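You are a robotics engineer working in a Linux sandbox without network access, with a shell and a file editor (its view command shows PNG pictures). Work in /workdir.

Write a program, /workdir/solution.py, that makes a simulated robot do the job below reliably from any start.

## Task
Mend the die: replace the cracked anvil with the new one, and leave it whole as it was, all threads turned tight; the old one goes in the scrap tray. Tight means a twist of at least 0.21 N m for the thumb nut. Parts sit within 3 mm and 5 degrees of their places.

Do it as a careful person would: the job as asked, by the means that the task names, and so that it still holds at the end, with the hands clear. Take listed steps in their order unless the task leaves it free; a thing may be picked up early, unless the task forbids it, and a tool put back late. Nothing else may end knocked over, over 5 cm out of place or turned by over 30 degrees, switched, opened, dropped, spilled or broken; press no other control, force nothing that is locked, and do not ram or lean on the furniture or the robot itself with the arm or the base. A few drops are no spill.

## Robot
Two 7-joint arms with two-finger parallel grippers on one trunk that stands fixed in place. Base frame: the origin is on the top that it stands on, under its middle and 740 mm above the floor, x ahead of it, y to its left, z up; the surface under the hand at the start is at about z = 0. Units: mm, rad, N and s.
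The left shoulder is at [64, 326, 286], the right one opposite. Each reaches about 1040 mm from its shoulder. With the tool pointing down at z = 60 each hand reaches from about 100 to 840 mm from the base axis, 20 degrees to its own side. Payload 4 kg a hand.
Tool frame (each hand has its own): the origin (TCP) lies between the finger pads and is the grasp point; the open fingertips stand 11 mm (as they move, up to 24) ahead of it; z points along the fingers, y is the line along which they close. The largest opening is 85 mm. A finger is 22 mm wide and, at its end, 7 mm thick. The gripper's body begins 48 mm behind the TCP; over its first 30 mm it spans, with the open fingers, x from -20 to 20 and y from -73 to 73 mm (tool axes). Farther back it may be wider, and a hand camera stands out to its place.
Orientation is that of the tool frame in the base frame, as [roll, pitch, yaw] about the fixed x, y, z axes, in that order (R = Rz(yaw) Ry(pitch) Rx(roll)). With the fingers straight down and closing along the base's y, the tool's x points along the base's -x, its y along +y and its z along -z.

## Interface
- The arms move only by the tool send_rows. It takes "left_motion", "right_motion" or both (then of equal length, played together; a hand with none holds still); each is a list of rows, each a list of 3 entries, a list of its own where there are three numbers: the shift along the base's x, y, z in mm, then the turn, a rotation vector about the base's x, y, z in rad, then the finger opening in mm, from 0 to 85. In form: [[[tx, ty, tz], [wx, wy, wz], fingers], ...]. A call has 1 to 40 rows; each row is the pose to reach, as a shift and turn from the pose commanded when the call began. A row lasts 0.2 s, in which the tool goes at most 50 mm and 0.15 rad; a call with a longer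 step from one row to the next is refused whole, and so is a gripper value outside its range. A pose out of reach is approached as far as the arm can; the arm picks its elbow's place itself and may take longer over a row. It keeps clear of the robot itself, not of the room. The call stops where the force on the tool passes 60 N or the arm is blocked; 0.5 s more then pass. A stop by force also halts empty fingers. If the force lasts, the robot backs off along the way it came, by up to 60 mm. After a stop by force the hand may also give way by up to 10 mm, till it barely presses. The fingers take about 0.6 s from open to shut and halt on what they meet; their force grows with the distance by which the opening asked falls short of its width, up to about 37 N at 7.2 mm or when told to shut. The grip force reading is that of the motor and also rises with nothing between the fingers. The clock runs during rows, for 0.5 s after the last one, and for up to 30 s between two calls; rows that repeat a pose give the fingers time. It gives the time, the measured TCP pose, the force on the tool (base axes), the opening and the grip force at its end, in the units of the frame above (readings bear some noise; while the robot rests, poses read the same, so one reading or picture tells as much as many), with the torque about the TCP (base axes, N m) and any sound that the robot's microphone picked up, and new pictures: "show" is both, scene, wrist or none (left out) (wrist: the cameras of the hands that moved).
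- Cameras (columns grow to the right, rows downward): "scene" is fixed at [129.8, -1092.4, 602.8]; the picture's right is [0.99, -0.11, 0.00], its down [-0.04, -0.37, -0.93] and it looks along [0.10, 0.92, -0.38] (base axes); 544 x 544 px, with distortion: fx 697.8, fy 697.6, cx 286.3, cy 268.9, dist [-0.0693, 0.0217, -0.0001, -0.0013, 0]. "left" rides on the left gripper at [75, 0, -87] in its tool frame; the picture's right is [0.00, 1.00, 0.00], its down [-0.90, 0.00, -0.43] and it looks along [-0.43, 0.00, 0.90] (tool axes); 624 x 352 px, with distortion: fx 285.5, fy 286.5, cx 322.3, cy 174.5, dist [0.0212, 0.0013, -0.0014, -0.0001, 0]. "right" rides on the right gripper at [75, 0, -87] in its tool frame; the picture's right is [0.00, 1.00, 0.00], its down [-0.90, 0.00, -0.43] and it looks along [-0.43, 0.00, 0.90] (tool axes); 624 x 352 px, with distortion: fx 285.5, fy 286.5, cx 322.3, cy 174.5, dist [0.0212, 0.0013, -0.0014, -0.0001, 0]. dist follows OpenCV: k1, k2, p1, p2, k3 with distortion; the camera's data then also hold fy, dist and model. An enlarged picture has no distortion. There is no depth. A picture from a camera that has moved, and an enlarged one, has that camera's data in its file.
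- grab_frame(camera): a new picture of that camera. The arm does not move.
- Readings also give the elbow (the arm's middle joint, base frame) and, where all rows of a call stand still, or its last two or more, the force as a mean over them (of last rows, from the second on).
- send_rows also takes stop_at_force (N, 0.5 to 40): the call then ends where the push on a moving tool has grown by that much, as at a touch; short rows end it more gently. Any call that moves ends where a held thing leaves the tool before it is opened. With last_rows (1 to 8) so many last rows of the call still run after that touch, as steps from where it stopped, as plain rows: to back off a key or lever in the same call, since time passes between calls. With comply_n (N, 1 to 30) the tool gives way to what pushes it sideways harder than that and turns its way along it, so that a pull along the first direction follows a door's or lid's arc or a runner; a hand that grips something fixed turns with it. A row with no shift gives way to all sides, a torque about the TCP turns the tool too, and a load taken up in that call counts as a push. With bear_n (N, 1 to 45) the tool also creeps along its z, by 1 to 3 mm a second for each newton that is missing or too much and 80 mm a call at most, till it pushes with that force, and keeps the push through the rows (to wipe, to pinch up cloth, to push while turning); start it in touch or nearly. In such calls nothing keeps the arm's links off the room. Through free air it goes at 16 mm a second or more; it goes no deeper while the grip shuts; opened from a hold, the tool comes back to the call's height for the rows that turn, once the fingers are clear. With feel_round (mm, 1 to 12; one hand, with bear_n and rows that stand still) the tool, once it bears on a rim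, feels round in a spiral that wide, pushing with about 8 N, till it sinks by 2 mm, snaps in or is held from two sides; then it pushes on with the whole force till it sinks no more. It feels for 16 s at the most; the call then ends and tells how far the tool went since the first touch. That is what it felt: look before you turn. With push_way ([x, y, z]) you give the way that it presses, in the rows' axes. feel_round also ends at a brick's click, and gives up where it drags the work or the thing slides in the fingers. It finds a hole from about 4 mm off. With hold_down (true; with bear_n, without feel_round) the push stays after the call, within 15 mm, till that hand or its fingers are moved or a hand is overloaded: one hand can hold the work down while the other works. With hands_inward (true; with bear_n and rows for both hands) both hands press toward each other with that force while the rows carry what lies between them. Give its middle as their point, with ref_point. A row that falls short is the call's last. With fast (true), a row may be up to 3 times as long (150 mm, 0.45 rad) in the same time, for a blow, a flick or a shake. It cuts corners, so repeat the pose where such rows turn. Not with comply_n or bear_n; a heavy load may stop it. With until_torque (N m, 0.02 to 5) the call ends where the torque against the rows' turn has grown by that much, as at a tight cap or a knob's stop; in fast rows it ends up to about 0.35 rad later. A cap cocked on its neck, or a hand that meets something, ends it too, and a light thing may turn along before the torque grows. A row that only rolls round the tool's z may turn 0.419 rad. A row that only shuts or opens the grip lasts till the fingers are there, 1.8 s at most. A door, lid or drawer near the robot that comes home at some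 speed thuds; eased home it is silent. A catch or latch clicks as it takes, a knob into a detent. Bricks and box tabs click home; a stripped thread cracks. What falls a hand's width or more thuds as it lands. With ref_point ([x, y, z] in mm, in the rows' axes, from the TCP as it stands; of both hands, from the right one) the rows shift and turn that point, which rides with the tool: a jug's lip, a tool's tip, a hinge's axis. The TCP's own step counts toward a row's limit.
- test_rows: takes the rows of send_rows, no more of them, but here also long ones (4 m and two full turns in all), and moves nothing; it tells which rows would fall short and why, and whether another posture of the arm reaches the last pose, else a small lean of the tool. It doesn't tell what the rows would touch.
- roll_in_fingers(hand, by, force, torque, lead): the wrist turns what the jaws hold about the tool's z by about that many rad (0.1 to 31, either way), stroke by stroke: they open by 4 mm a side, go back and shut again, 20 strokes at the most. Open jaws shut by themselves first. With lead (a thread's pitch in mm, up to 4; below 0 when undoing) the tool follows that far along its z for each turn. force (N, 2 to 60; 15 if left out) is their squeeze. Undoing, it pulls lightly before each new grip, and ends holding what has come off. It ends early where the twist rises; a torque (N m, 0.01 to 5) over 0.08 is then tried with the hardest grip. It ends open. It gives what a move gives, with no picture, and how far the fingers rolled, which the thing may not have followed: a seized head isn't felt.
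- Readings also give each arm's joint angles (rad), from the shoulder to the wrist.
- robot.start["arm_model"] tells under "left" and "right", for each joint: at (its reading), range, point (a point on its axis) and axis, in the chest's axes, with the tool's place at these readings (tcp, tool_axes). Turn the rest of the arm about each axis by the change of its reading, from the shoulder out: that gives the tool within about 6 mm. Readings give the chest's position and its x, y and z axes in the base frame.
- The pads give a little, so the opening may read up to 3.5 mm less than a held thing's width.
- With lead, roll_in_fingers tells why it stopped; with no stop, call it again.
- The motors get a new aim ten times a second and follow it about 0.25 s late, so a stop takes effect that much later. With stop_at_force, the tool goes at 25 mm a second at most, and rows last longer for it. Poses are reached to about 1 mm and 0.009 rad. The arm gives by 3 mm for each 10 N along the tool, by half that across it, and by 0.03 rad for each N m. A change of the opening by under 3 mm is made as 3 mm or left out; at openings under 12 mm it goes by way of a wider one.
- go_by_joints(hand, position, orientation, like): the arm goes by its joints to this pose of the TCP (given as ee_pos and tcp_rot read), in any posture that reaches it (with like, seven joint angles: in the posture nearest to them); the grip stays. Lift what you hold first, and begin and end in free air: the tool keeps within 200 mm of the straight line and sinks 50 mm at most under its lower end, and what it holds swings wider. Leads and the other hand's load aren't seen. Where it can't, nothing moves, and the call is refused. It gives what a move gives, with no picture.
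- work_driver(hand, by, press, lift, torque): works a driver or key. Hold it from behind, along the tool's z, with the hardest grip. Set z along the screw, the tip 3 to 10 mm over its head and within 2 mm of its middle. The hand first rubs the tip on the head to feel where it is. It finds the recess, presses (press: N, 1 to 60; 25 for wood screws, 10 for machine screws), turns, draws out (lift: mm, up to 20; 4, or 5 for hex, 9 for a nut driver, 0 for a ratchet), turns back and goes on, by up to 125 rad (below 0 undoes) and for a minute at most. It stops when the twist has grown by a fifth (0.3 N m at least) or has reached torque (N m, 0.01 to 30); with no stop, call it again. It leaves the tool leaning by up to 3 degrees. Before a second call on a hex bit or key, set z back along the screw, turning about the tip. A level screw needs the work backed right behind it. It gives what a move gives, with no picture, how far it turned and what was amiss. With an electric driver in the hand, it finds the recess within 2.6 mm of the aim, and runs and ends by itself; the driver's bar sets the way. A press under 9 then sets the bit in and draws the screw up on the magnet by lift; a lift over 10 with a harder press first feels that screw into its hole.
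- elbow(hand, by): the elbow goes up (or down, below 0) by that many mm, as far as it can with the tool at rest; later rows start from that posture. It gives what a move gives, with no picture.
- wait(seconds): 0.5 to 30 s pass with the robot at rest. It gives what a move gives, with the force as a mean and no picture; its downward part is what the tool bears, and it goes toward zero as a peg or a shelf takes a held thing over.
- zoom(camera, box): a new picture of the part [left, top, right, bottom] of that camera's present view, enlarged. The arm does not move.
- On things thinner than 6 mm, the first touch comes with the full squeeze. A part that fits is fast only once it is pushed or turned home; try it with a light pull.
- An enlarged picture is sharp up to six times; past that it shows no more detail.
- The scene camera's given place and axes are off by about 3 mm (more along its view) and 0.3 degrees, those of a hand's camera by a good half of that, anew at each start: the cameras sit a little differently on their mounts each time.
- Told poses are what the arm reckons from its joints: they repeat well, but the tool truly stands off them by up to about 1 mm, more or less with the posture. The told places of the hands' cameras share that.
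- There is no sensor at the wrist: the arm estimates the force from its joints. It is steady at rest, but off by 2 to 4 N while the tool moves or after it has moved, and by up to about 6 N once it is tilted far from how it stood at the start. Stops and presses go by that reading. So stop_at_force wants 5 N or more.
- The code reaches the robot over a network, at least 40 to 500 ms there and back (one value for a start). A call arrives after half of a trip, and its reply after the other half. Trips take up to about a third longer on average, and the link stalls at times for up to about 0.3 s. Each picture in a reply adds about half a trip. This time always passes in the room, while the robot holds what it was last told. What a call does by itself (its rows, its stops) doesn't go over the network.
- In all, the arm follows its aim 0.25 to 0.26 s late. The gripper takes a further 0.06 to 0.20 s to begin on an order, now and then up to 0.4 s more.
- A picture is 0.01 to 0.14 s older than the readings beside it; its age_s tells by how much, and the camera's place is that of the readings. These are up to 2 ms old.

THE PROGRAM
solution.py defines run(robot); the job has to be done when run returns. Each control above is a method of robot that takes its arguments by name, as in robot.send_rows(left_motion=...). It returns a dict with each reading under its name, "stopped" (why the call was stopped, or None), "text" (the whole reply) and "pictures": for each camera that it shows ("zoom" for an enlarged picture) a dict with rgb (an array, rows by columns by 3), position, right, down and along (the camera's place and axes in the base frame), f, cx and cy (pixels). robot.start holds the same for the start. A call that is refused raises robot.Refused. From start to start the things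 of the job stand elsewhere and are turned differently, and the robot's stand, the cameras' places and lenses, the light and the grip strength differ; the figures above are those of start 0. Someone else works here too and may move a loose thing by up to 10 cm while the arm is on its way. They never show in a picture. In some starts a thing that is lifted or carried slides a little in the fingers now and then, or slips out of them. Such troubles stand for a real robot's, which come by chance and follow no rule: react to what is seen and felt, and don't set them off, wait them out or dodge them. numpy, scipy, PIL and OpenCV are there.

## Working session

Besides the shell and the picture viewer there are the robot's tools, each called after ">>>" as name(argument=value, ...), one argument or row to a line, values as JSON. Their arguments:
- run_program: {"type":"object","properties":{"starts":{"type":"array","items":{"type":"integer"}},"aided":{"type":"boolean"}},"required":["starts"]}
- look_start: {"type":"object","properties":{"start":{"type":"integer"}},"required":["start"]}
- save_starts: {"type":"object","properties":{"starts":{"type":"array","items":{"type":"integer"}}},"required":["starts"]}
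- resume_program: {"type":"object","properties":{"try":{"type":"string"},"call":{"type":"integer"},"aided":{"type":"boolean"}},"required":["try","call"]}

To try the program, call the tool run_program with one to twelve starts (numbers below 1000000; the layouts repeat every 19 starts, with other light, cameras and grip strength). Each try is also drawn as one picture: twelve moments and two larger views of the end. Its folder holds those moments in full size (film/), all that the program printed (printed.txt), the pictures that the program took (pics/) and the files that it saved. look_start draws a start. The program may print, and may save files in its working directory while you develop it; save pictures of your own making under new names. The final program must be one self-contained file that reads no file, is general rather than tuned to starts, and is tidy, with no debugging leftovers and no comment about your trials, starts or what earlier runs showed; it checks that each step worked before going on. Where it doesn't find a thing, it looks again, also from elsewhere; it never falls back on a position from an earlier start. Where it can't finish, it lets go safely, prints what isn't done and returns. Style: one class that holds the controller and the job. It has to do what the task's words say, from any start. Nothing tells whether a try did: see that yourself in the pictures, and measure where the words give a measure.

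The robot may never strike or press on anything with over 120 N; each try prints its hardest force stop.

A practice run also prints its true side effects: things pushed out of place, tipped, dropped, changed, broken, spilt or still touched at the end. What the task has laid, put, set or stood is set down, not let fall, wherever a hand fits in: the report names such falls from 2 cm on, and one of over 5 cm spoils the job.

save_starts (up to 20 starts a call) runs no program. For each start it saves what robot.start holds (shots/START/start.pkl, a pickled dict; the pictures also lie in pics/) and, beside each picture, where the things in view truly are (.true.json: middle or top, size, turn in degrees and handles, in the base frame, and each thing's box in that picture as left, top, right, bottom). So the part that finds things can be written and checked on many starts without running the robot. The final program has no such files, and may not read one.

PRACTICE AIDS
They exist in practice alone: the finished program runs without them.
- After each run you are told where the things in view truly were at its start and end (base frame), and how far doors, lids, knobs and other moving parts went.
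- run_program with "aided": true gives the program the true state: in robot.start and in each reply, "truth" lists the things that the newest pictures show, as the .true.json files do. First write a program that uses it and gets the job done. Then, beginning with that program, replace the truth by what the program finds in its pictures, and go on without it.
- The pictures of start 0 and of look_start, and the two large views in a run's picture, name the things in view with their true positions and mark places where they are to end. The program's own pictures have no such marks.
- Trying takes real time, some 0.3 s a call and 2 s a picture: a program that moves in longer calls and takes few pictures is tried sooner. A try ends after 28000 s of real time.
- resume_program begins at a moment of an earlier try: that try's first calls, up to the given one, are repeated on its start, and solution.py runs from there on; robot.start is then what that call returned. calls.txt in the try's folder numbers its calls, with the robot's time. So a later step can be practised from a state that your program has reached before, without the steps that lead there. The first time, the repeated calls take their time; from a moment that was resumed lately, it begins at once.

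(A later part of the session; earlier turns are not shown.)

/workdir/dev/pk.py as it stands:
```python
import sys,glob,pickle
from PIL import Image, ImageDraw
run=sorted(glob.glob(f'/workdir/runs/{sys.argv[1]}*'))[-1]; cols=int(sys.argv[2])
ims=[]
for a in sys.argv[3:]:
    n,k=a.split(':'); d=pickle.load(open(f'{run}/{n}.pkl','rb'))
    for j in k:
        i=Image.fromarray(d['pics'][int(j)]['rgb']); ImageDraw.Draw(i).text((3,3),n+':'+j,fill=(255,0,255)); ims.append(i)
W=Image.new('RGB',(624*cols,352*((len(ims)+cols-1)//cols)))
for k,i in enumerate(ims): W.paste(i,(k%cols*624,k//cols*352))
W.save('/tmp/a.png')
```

```bash
cd /workdir; python dev/pk.py 008 3 whole0:01 heldnut1:0 grippunch:0 heldpunch:0 tablepunch:0 heldspring1:0 tablespring1:0 heldstrip:0 heldold:0 heldnew:0 overpocket:0; cp /tmp/a.png /tmp/b.png; cat runs/008_start1/solution.py | tail -90; ls shots/1/pics; python - <<E
import json,glob
for f in glob.glob('/workdir/shots/1/pics/*scene.true.json'): print(open(f).read()[:3000])
E
```

```text
            h=s.h
            extra=[l[:110] for l in r['text'].split('\n') if not l.startswith(('left','right','chest','time_s'))]
            if h+'_ee_pos' in r: print(name[:4],r['time_s'],r[h+'_ee_pos'],r[h+'_tcp_rot'],'F',r[h+'_ft_force'],'T',r[h+'_ft_torque'][2],'g',r[h+'_finger_gap'],r[h+'_finger_force'],'q',r[h+'_joint angles'][2::2],*extra)
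            else: print(name,extra)
        if name not in('send_rows','grab_frame','zoom','wait','test_rows'): s.sync()
        return r
    def move(s,p=None,yaw=None,g=None,step=40,d=None,dyaw=None,hold=0,R=None,rstep=0.14,**k):
        if g is not None: s.g=g
        dp=np.zeros(3) if p is None else np.array(p)-s.cp
        if d is not None: dp=np.array(d,float)
        w=np.zeros(3)
        if yaw is not None:
            az=np.arctan2((s.cp+dp)[1]-(330 if s.h=='left' else -330),(s.cp+dp)[0]-60)
            az0=np.arctan2(s.cp[1]-(330 if s.h=='left' else -330),s.cp[0]-60)
            y0=np.arctan2(s.cR[1,0],s.cR[0,0])
            u0=s.q7()+wrap(y0-az0-s.q7())
            dyaw=wrap(yaw-az)-u0+wrap(az-az0)
            if abs(dyaw)<3: R=down(yaw); dyaw=None
        if R is not None: w=Rot.from_matrix(R@s.cR.T).as_rotvec()
        if dyaw is not None: w=-s.cR[:,2]*dyaw
        n=int(max(1,np.ceil(np.linalg.norm(dp)/step),np.ceil(np.linalg.norm(w)/rstep)))
        rows=[[list(dp*(i+1)/n),list(w*(i+1)/n),s.g] for i in range(n)]
        rows+=[rows[-1]]*hold
        r=s.call('send_rows',**{s.h+'_motion':rows},**k)
        if r['stopped'] or 'bear_n' in k or 'comply_n' in k: s.sync()
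        else: s.cp=s.cp+dp; s.cR=Rot.from_rotvec(w).as_matrix()@s.cR
        return r
    def grab(s,cam=None): return s.call('grab_frame',quiet=True,camera=cam or s.h)
    def zoom(s,box,cam=None): return s.call('zoom',quiet=True,camera=cam or s.h,box=list(map(int,box)))
    def things(s,name=None):
        return [x for x in s.truth if name is None or x['name']==name]
    def show(s,*names):
        print('    ',*[(t['name'][-6:],[int(v) for v in t.get('centre',t.get('top'))],int(t['yaw']),t.get('tilt')) for t in s.things() if not names or t['name'] in names])
def tip(g): return 24-(57.15-np.sqrt(57.15**2-(g/2-6.2)**2))
def run(robot):
    b=B(robot)
    a=np.radians(67); y=a+np.pi/2
    C=np.array([540,-40.7,0]); e=np.array([np.cos(a),np.sin(a),0]); Z=np.array([0,0,1.])
    Q=dict(quiet=True)
    def pics(tag,boxes=([160,90,480,270],)):
        r=b.grab(); out=[r['pictures']['right']]
        for bx in boxes: out.append(b.zoom(bx)['pictures']['zoom'])
        pickle.dump(dict(pics=out,pos=b.pos(),R=b.R(),gap=b.gap(),truth=b.truth),open(f'{tag}.pkl','wb'))
    def around(tag,P,z,ys):
        for k,yy in enumerate(ys):
            b.move(P+z*Z,yy,rstep=.14,**Q); pics(f'{tag}{k}')
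    b.move(C+200*Z,y,g=85,**Q)
    around('whole',C,170,[y,a,y-np.pi,a-np.pi])
    def put(P,z,yy,g):
        b.move(np.r_[P[:2],b.cp[2]],yy,**Q); b.move(np.r_[P[:2],z+6],**Q); b.move(np.r_[P[:2],z-3],step=2,stop_at_force=6)
        b.move(g=g,**Q); b.move(d=[0,0,40],**Q)
    for sg,P in ((-1,[430,-150]),(1,[430,-220])):
        N=C+sg*62*e
        b.move(N+150*Z,g=44,**Q); b.move(dyaw=-2.6-b.q7(),rstep=.4,**Q); b.move(N+112.5*Z,step=20,**Q)
        for i in range(8):
            b.move(g=0,**Q); b.move(dyaw=5.2,rstep=.41,d=[0,0,5.2/6.283*1.25],**Q)
            if i==7: break
            b.move(g=40,**Q); b.move(dyaw=-5.2,rstep=.41,**Q)
        b.move(d=[0,0,40],step=10,stop_at_force=15); b.move(dyaw=-1.5,rstep=.4,**Q)
        pics(f'heldnut{sg}',([240,180,400,270],))
        put(P,26,None,44); pics(f'tablenut{sg}',([240,130,400,220],)); b.move(d=[0,0,100],**Q); b.show('thumb nut')
    b.move(g=70,**Q)
    around('nonuts',C,150,[y,a])
    b.move(C+92*Z,a,g=64,step=20); b.move(g=0); pics('grippunch',([240,0,400,90],[240,262,400,352]))
    b.move(d=[0,0,40],step=5,stop_at_force=20); pics('heldpunch',([240,0,400,90],[240,262,400,352])); b.zoom([130,270,290,430],'scene');b.show('punch plate','die spring')
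    b.move(d=[0,0,40],**Q)
    put([640,-200],36,a,64); b.move(d=[0,0,20],**Q); pics('tablepunch'); b.show('punch plate'); b.move(d=[0,0,80],**Q)
    around('nopunch',C,140,[a,y]); b.zoom([130,290,290,450],'scene')
    for sg,P in ((-1,[420,-80]),(1,[410,-290])):
        N=C+sg*62*e
        b.move(N+140*Z,y,g=40,**Q); b.move(N+76*Z,step=20); b.move(g=0); pics(f'gripspring{sg}',([240,200,400,290],))
        b.move(d=[0,0,75],step=5,stop_at_force=20); pics(f'heldspring{sg}',([240,200,400,290],))
        put(P,36,None,40); pics(f'tablespring{sg}',([240,150,400,240],)); b.move(d=[0,0,80],**Q); b.show('die spring')
    b.move(g=70,**Q)
    around('nosprings',C,130,[y,a]); b.zoom([130,290,290,450],'scene')
    b.move(C+50*Z,a,g=64,step=20); b.move(g=0); pics('gripstrip',([240,0,400,90],[240,262,400,352])); b.zoom([100,240,320,460],'scene')
    b.move(d=[0,0,80],step=5,stop_at_force=20); pics('heldstrip',([240,0,400,90],[240,262,400,352])); b.show('stripper plate')
    b.move(d=[0,0,20],**Q)
    put([505,-270],28,np.pi/2,64); b.move(d=[0,0,20],**Q); pics('tablestrip'); b.show('stripper plate'); b.move(d=[0,0,80],**Q)
    around('nostrip',C,130,[y,a]); b.zoom([130,290,290,450],'scene')
    b.move(C+47*Z,a,g=50,step=20); b.move(g=0); pics('gripold',([240,200,400,290],))
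    b.move(d=[0,0,90],step=5,stop_at_force=30); pics('heldold',([240,200,400,290],)); b.show('cracked anvil')
    put([558,151],35,a,50); b.move(d=[0,0,60],**Q); pics('tray'); b.show('cracked anvil')
    b.move(g=70,**Q)
    around('empty',C,130,[y,a]); b.zoom([130,290,290,450],'scene')
    b.move(C+70*Z,a,**Q); pics('pocket',([240,150,400,240],)); b.move(C+140*Z,**Q)
    A=np.array([527,-180,0]); aa=np.radians(-8)
    b.move(A+140*Z,aa,**Q); around('new',A,80,[aa])
    b.move(A+31*Z,aa,g=50,step=20); b.move(g=0); b.move(d=[0,0,110],**Q); pics('heldnew',([240,200,400,290],))
    b.move(C+141*Z,a); b.move(C+70*Z,a); pics('overpocket',([240,170,400,260],)); b.show('anvil')
000_left.json
000_left.png
000_left.true.json
000_right.json
000_right.png
000_right.true.json
000_scene.json
000_scene.png
000_scene.true.json
{"time_s": 0.0, "things": [{"name": "die shoe", "centre": [540.0, -41.0, 50.0], "size": [180.0, 96.0, 100.0], "yaw": 67.0, "tilt": 0, "foot_top_z": [0.0, 101.0], "box": [139, 331, 279, 428]}, {"name": "anvil", "centre": [527.0, -180.0, 14.0], "size": [46.0, 34.0, 27.0], "yaw": -8.0, "tilt": 0, "foot_top_z": [0.0, 27.0], "box": [90, 405, 129, 441]}, {"name": "stripper plate", "centre": [540.0, -41.0, 37.0], "size": [156.0, 50.0, 6.0], "yaw": 67.0, "tilt": 0, "foot_top_z": [34.0, 40.0], "box": [148, 367, 266, 396]}, {"name": "die spring", "centre": [516.0, -98.0, 56.0], "size": [22.0, 21.0, 32.0], "yaw": 67.0, "tilt": 0, "foot_top_z": [40.0, 72.0], "box": [153, 366, 171, 386]}, {"name": "die spring", "centre": [564.0, 17.0, 56.0], "size": [22.0, 21.0, 32.0], "yaw": 67.0, "tilt": 0, "foot_top_z": [40.0, 72.0], "box": [243, 356, 259, 375]}, {"name": "punch plate", "centre": [540.0, -41.0, 71.0], "size": [156.0, 50.0, 30.0], "yaw": 67.0, "tilt": 0, "foot_top_z": [56.0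, 86.0], "box": [146, 337, 266, 372]}, {"name": "thumb nut", "centre": [516.0, -98.0, 94.0], "size": [30.0, 29.0, 16.0], "yaw": 67.0, "tilt": 0, "foot_top_z": [86.0, 102.0], "box": [149, 336, 171, 354]}, {"name": "thumb nut", "centre": [564.0, 17.0, 94.0], "size": [30.0, 29.0, 16.0], "yaw": 67.0, "tilt": 0, "foot_top_z": [86.0, 102.0], "box": [239, 328, 261, 344]}, {"name": "cracked anvil", "centre": [540.0, -41.0, 29.0], "size": [46.0, 34.0, 27.0], "yaw": 67.0, "tilt": 0, "foot_top_z": [16.0, 43.0], "box": [191, 372, 227, 396]}, {"name": "scrap tray inside", "top": [558.0, 151.0, 4.0], "size": [116.0, 96.0], "yaw": 91.0}, {"name": "scrap tray", "centre": [558.0, 151.0, 14.0], "size": [130.0, 110.0, 28.0], "yaw": 91.0, "tilt": 0, "foot_top_z": [0.0, 28.0], "box": [263, 342, 367, 394]}, {"name": "die leaflet", "centre": [209.0, -13.0, 133.0], "size": [420.0, 193.0, 265.0], "yaw": 106.0, "tilt": 0, "foot_top_z": [0.0, 265.0], "box": [-4, 194, 232, 393]}, {"name": "stripper rest", "centre": [505.0, -270.0, 6.0], "size": [100.0, 42.0, 12.0], "yaw": 90.0, "tilt": 0, "foot_top_z": [0.0, 12.0], "box": [-3, 419, 79, 467]}]}
```

View /tmp/b.png

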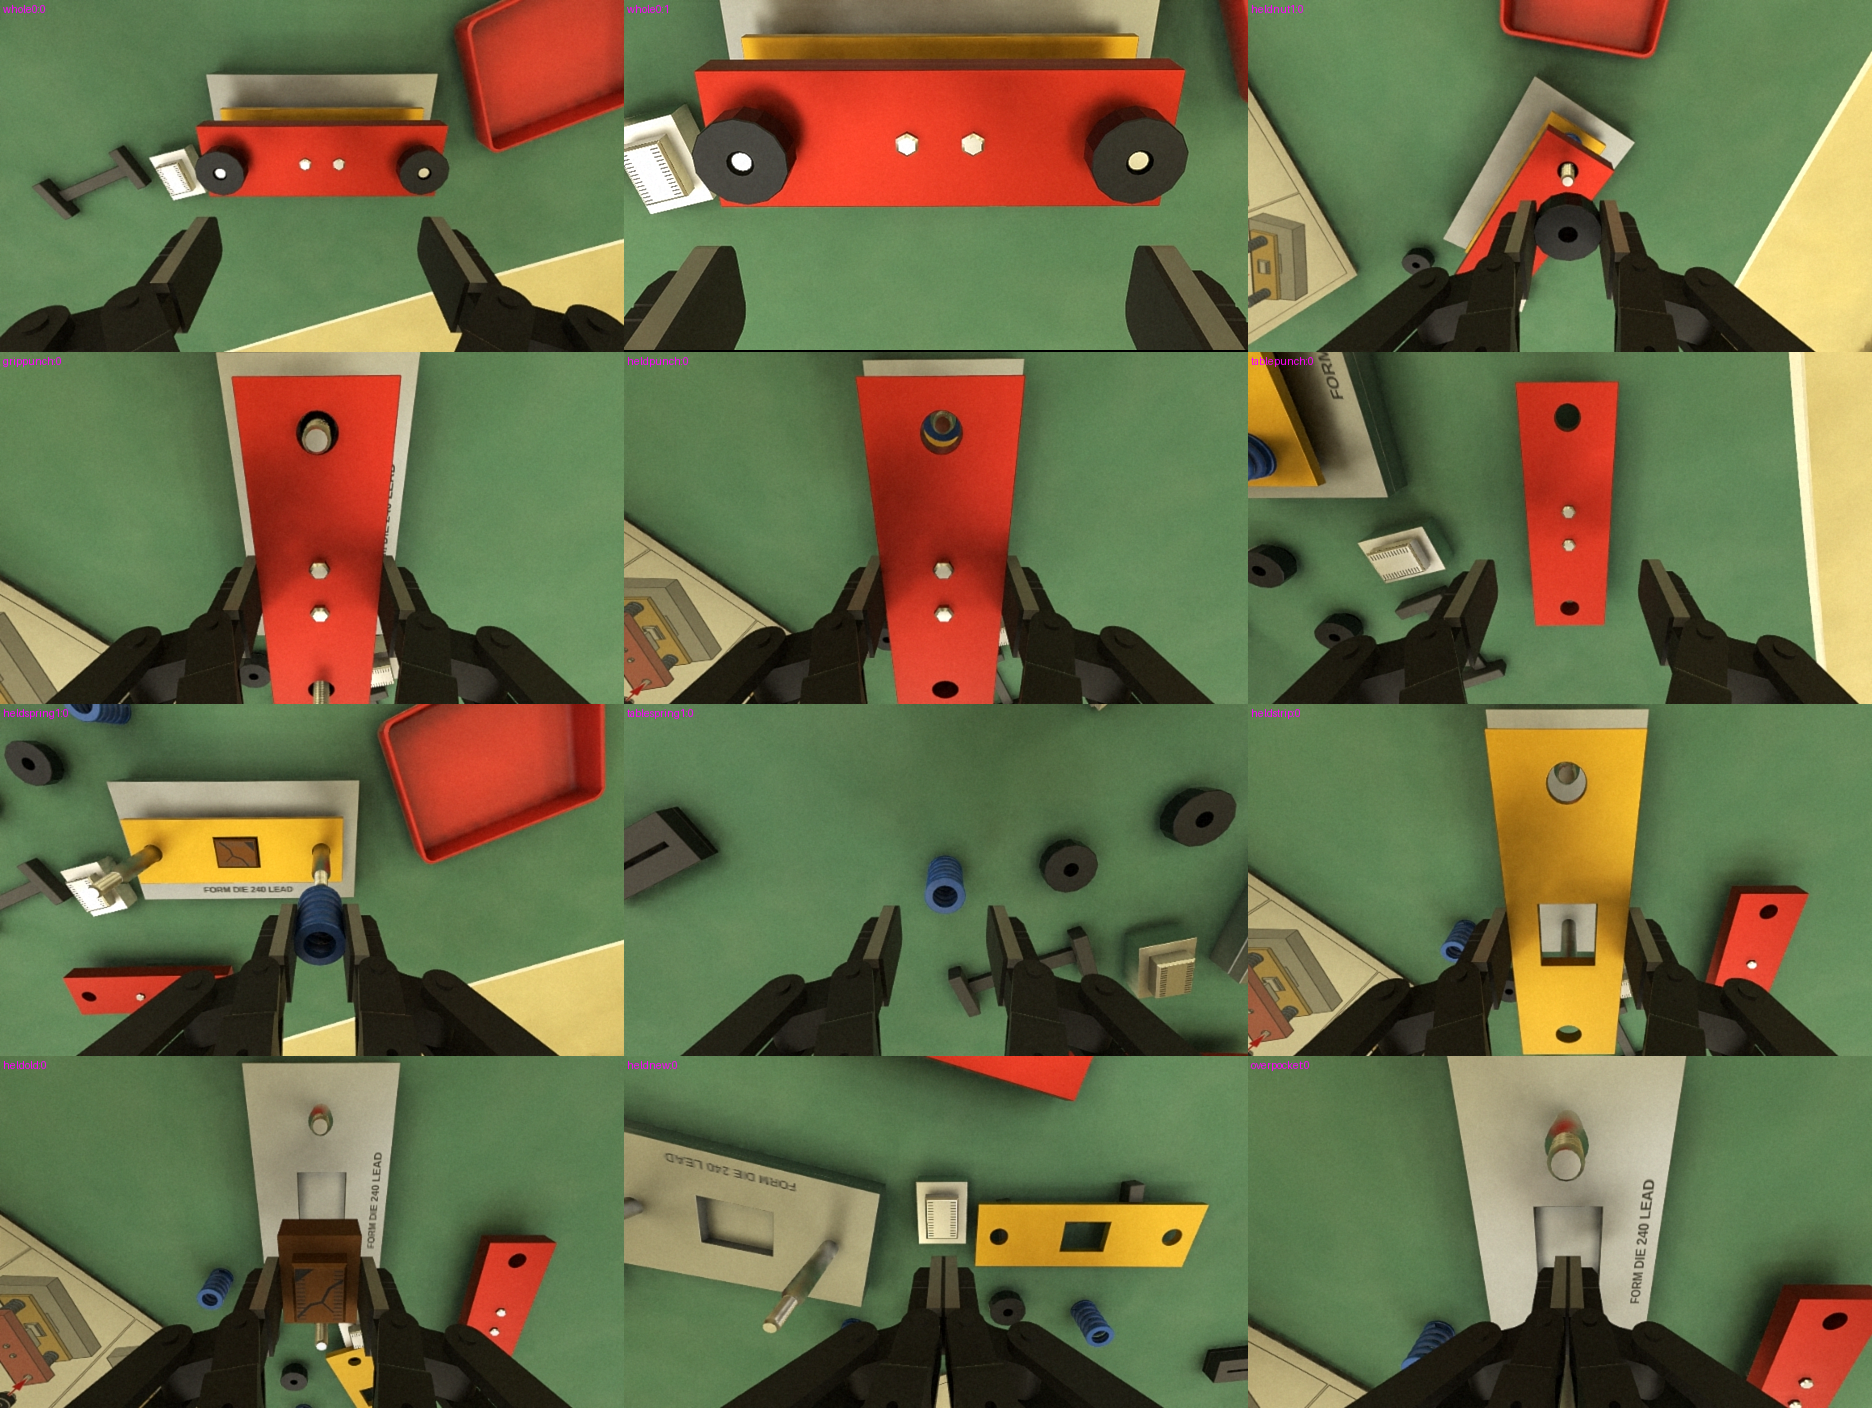

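```bash
cd /workdir; cat > dev/sv.py <<'E'
import sys,glob,pickle
from PIL import Image, ImageDraw
def load(l):
    for d in sorted(glob.glob('/workdir/runs/009_*')+glob.glob('/workdir/runs/01[01]_*')):
        if int(d.split('start')[1])%19==l: return pickle.load(open(d+'/survey.pkl','rb'))
if __name__=='__main__':
    ls=[int(a) for a in sys.argv[1:]]
    W=Image.new('RGB',(624*3,352*((4*len(ls)+2)//3))); k=0
    for l in ls:
        for v in load(l)['views'][:4]:
            i=Image.fromarray(v['rgb']); ImageDraw.Draw(i).text((3,3),f"{l} {v['hand']}",fill=(255,0,255)); W.paste(i,(k%3*624,k//3*352)); k+=1
    W.save('/tmp/a.png')
E
python dev/sv.py 0 13 3
python - <<'E'
import sys; sys.path.insert(0,'/workdir/dev')
from sv import load
import numpy as np
for l in range(19):
    T={}
    for t in load(l)['truth']:
        if 'centre' in t: T[t['name']]=t
    print(l,' | '.join(f"{n[:9]} {int(T[n]['centre'][0])},{int(T[n]['centre'][1])},{int(T[n]['yaw'])}" for n in ['die shoe','anvil','scrap tray','stripper rest','die leaflet']+[k for k in T if k not in ('die shoe','anvil','scrap tray','stripper rest','die leaflet','stripper plate','die spring','punch plate','thumb nut','cracked anvil')] if n in T))
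E
```

```text
0 die shoe 253,86,-118 | anvil 104,-27,45 | scrap tra 309,-168,-150 | stripper  195,270,-90 | die leafl 551,-49,-80 | card bloc 370,450,-178
1 die shoe 540,-41,67 | anvil 527,-180,-8 | scrap tra 558,151,91 | stripper  505,-270,90 | die leafl 209,-13,106
2 die shoe 282,-17,-128 | anvil 294,-207,60 | stripper  195,170,-90 | die leafl 572,-82,-79
3 die shoe 243,51,-80 | anvil 51,104,-178 | scrap tra 115,-160,-57 | stripper  145,320,-90 | die leafl 525,149,-92 | card bloc 320,500,-178
4 die shoe 238,201,-74 | anvil 133,12,116 | stripper  195,370,-90 | die leafl 516,95,-76 | card bloc 370,550,-178
5 die shoe 152,132,-72 | anvil 293,-3,-131 | scrap tra 123,-144,-115 | stripper  195,370,-90 | die leafl 502,76,-70 | card bloc 370,550,-178 | alcohol d 530,770,176
6 die shoe 583,89,139 | anvil 439,-55,63 | scrap tra 263,153,-148 | die leafl 550,-286,-169
7 die shoe 475,-58,87 | anvil 449,92,178 | scrap tra 556,335,80 | stripper  505,-220,90 | die leafl 234,40,80 | card bloc 330,-400,2
8 die shoe 601,117,101 | anvil 401,-83,-114 | scrap tra 439,166,-27 | stripper  505,-220,90 | die leafl 190,51,97
9 die shoe 311,91,-69 | anvil 162,-1,-56 | scrap tra 235,-175,41 | stripper  195,270,-90 | die leafl 581,42,-108 | card bloc 370,450,-178
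10 die shoe 228,95,-81 | anvil 91,11,18 | scrap tra 106,-159,67 | stripper  145,320,-90 | die leafl 499,122,-99 | card bloc 320,500,-178
11 die shoe 510,95,-101 | anvil 392,80,-43 | scrap tra 179,121,140 | die leafl 570,-222,-170
12 die shoe 418,-200,49 | anvil 650,-34,15 | scrap tra 385,28,57 | stripper  455,-370,90 | die leafl 177,-52,86
13 die shoe 608,-235,76 | anvil 789,-113,178 | stripper  430,-105,0 | die leafl 650,235,-11 | card bloc 250,70,-88
14 die shoe 295,-59,93 | anvil 463,-196,131 | scrap tra 538,31,29 | stripper  166,-265,45 | die leafl 223,183,46
15 die shoe 558,-17,107 | anvil 422,169,-119 | scrap tra 560,286,98 | stripper  505,-220,90 | die leafl 292,-96,89 | card bloc 330,-400,2
16 die shoe 572,-116,-71 | anvil 728,-190,-66 | stripper  430,-105,0 | die leafl 603,225,-19 | card bloc 250,70,-88
17 die shoe 632,7,24 | anvil 712,-248,135 | stripper  430,-105,0 | die leafl 704,251,3 | card bloc 250,70,-88
18 die shoe 418,-82,125 | anvil 627,-48,-54 | scrap tra 546,138,88 | stripper  505,-270,90 | die leafl 203,-34,88 | card bloc 330,-450,2
```

View /tmp/a.png

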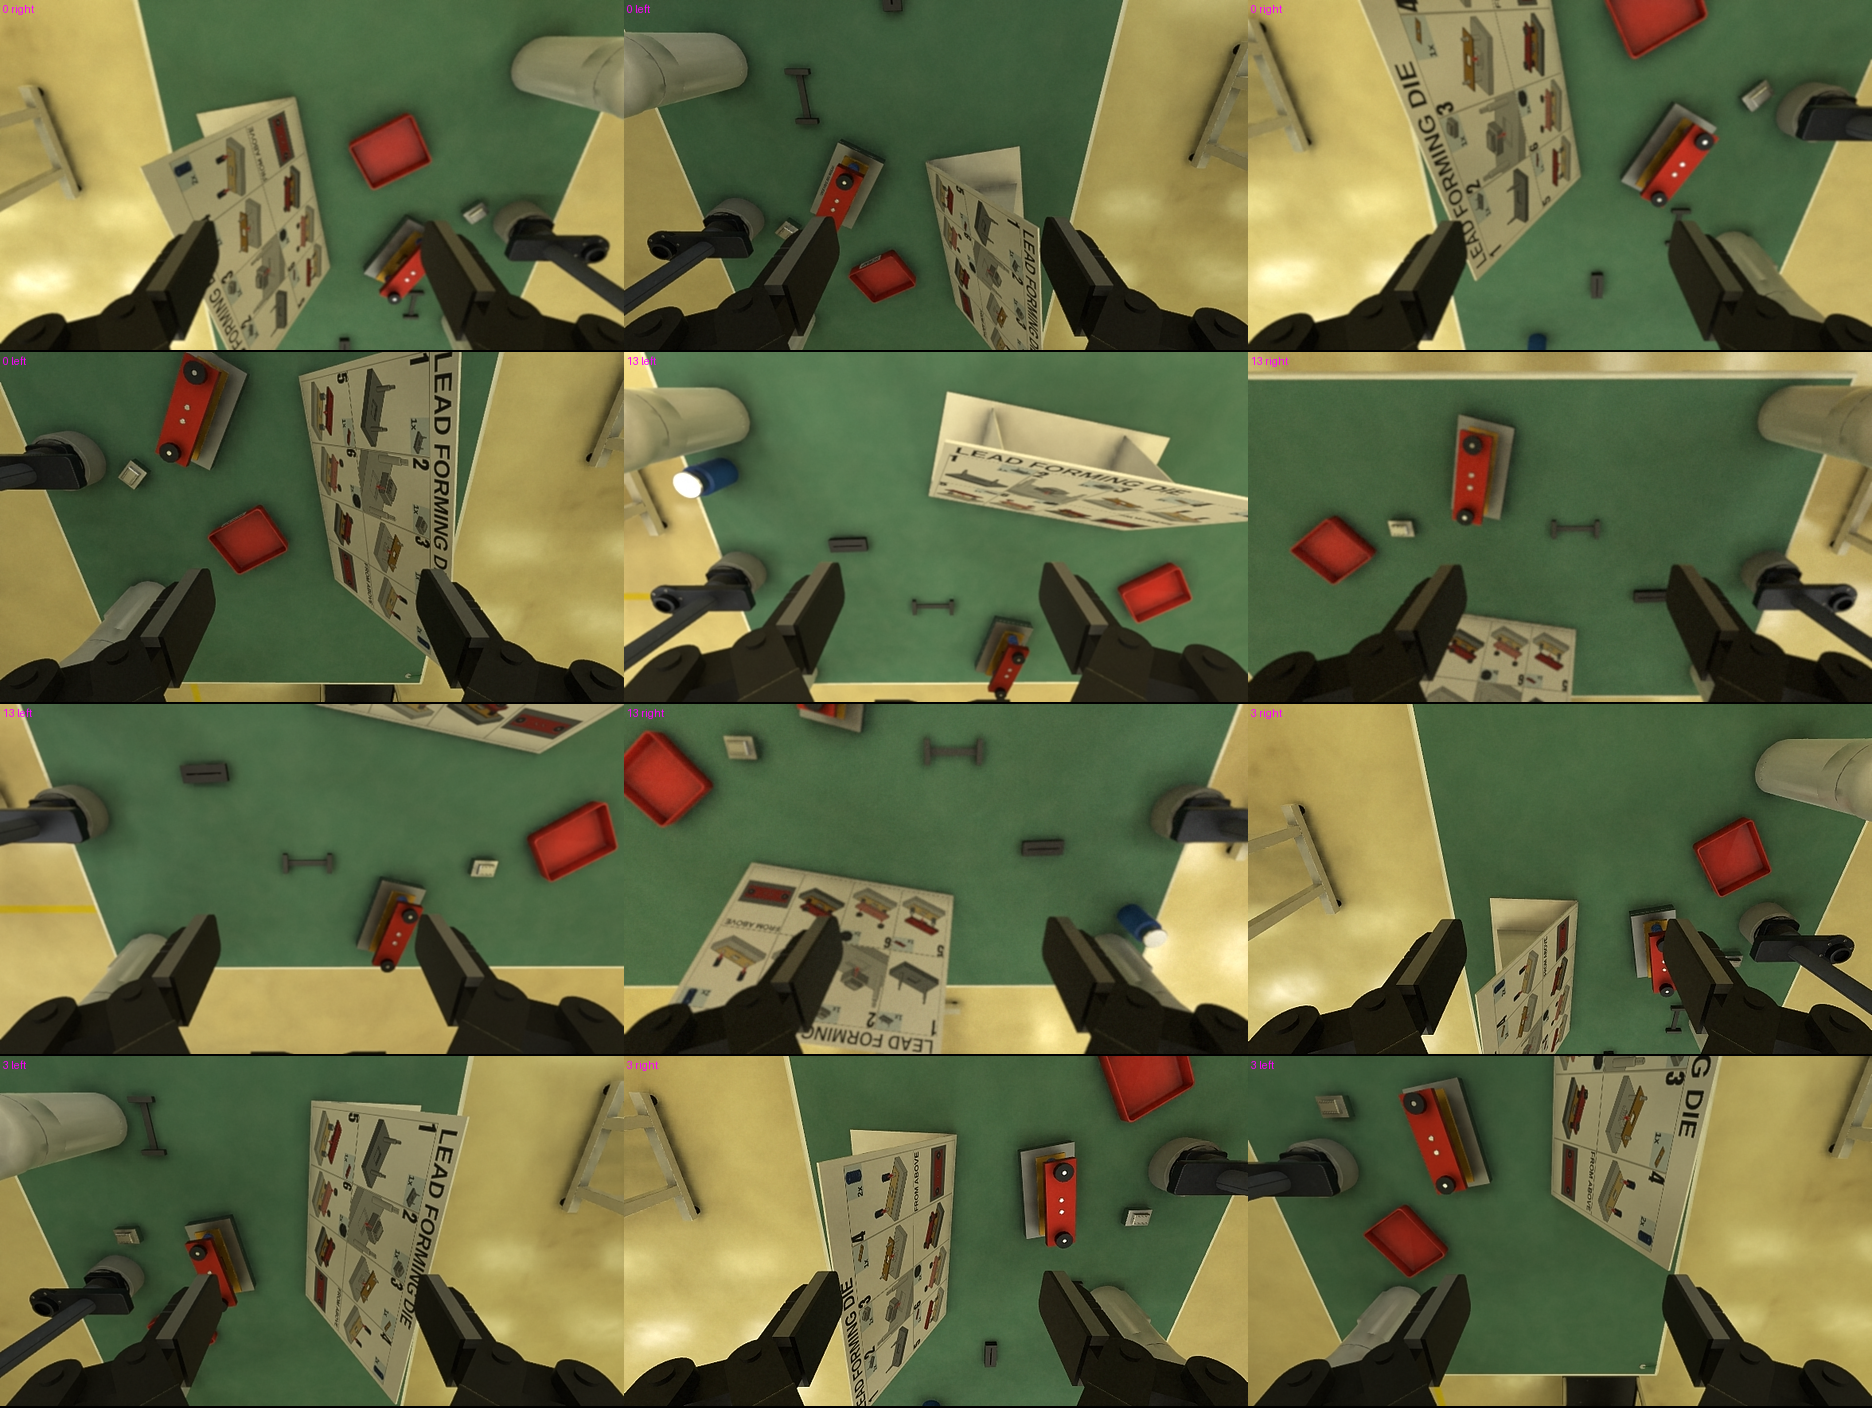

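```bash
cd /workdir/dev; cat > col.py <<'E'
from sv import load
import numpy as np, cv2
def proj(p,P):
    R=np.c_[p['right'],p['down'],p['along']]; q=(np.array(P,float)-p['position'])@R
    return p['f']*q[0]/q[2]+p['cx'],p['f']*q[1]/q[2]+p['cy']
S={}
for l in range(19):
    d=load(l); T={t['name']:t for t in d['truth'] if 'centre' in t}
    for v in d['views'][:4]:
        im=v['rgb'].astype(float); g=(im[...,1]>im[...,0]*1.15)&(im[...,1]>im[...,2]*1.1)
        tab=np.median(im[g],0)
        S.setdefault('table',[]).append(np.r_[tab,tab[1]])
        def smp(key,name,off,z):
            if name not in T: return
            t=T[name]; a=np.radians(t['yaw']); P=[t['centre'][0]+off[0]*np.cos(a)-off[1]*np.sin(a),t['centre'][1]+off[0]*np.sin(a)+off[1]*np.cos(a),z]
            u,w=proj(v,P)
            if 3<u<620 and 3<w<200: S.setdefault(key,[]).append(np.r_[im[int(w)-1:int(w)+2,int(u)-1:int(u)+2].reshape(-1,3).mean(0),tab[1]])
        smp('plate','die shoe',(30,0),86); smp('nut','die shoe',(62,9),102); smp('tray','scrap tray',(0,0),4); smp('anvil','anvil',(0,0),27); smp('card','card block',(0,9),14)
for k,v in S.items():
    v=np.array(v); q=lambda a:np.round(np.percentile(a,[0,5,50,95,100]),2)
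    print(k,len(v),'r/g',q(v[:,0]/v[:,1]),'b/g',q(v[:,2]/v[:,1]),'max/tab',q(v[:,:3].max(1)/v[:,3]), 'G',q(v[:,1]))
import pickle
s=pickle.load(open('/workdir/shots/1/start.pkl','rb')); print(s.keys()); print(s['arm_model']['right'])
E
python col.py; cd ..; python dev/sv.py 5 10 2 >/dev/null; python - <<'E'
import sys; sys.path.insert(0,'/workdir/dev')
from sv import load
from PIL import Image
W=Image.new('RGB',(1800,900))
v=load(10)['views']
W.paste(Image.fromarray(v[4]['rgb']).resize((900,900),Image.LANCZOS),(0,0))
W.paste(Image.fromarray(load(13)['views'][4]['rgb']).resize((900,900),Image.LANCZOS),(900,0))
W.save('/tmp/b.png')
E
```

```text
table 76 r/g [0.68 0.69 0.72 0.75 0.78] b/g [0.58 0.59 0.63 0.66 0.68] max/tab [1. 1. 1. 1. 1.] G [ 82.   84.5  98.5 117.5 123. ]
tray 35 r/g [2.82 2.94 3.39 3.87 4.06] b/g [0.54 0.6  0.67 0.76 0.77] max/tab [1.55 1.59 1.69 1.83 1.85] G [34.89 41.29 50.33 67.7  70.89]
plate 39 r/g [3.67 3.73 4.06 4.41 4.68] b/g [0.41 0.45 0.53 0.64 0.65] max/tab [1.3  1.46 1.71 1.93 1.97] G [31.22 32.73 43.   52.32 59.67]
nut 36 r/g [0.97 0.99 1.04 1.5  2.06] b/g [0.64 0.67 0.78 0.88 0.9 ] max/tab [0.35 0.39 0.46 0.58 0.79] G [30.33 32.78 41.89 55.33 60.22]
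anvil 40 r/g [0.99 1.   1.05 1.09 1.13] b/g [0.65 0.67 0.73 0.97 1.  ] max/tab [0.7  1.15 1.71 2.39 2.61] G [ 69.44  92.26 156.5  249.28 254.56]
card 11 r/g [1.03 1.03 1.07 1.1  1.11] b/g [0.69 0.69 0.79 0.84 0.84] max/tab [0.31 0.32 0.44 0.5  0.52] G [28.56 28.89 37.67 49.44 54.33]
dict_keys(['stopped', 'text', 'time_s', 'left_ee_pos', 'left_tcp_rot', 'left_ft_force', 'left_ft_torque', 'left_finger_gap', 'left_finger_force', 'left_joint angles', 'left_elbow', 'right_ee_pos', 'right_tcp_rot', 'right_ft_force', 'right_ft_torque', 'right_finger_gap', 'right_finger_force', 'right_joint angles', 'right_elbow', 'chest position', 'chest axes', 'pictures', 'arm_model'])
{'at': [-0.05376, 0.32515, -0.70965, 1.42803, 0.20979, 1.46485, 2.49233], 'range': [[-3.05433, 3.05433], [-2.19911, 2.19911], [-3.05433, 3.05433], [0.03491, 2.53073], [-3.05433, 3.05433], [-2.04204, 2.04204], [-3.05433, 3.05433]], 'point': [[60.0, -330.0, -128.3], [59.7, -335.4, 0.0], [126.5, -345.3, 199.4], [189.9, -343.9, 400.1], [351.0, -213.1, 379.5], [434.7, -149.1, 368.4], [434.6, -148.7, 200.9]], 'axis': [[0.0, 0.0, 1.0], [0.0538, 0.9986, 0.0], [-0.319, 0.0172, -0.9476], [-0.5757, 0.7907, 0.2081], [-0.7906, -0.6033, 0.1051], [-0.6065, 0.7951, 0.0011], [0.0001, -0.0013, 1.0]], 'slides': [False, False, False, False, False, False, False], 'tcp': [434.6, -148.6, 58.9], 'tool_axes': [[-1.0, -0.0025, 0.0001], [-0.0025, 1.0, 0.0013], [-0.0001, 0.0013, -1.0]]}
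```

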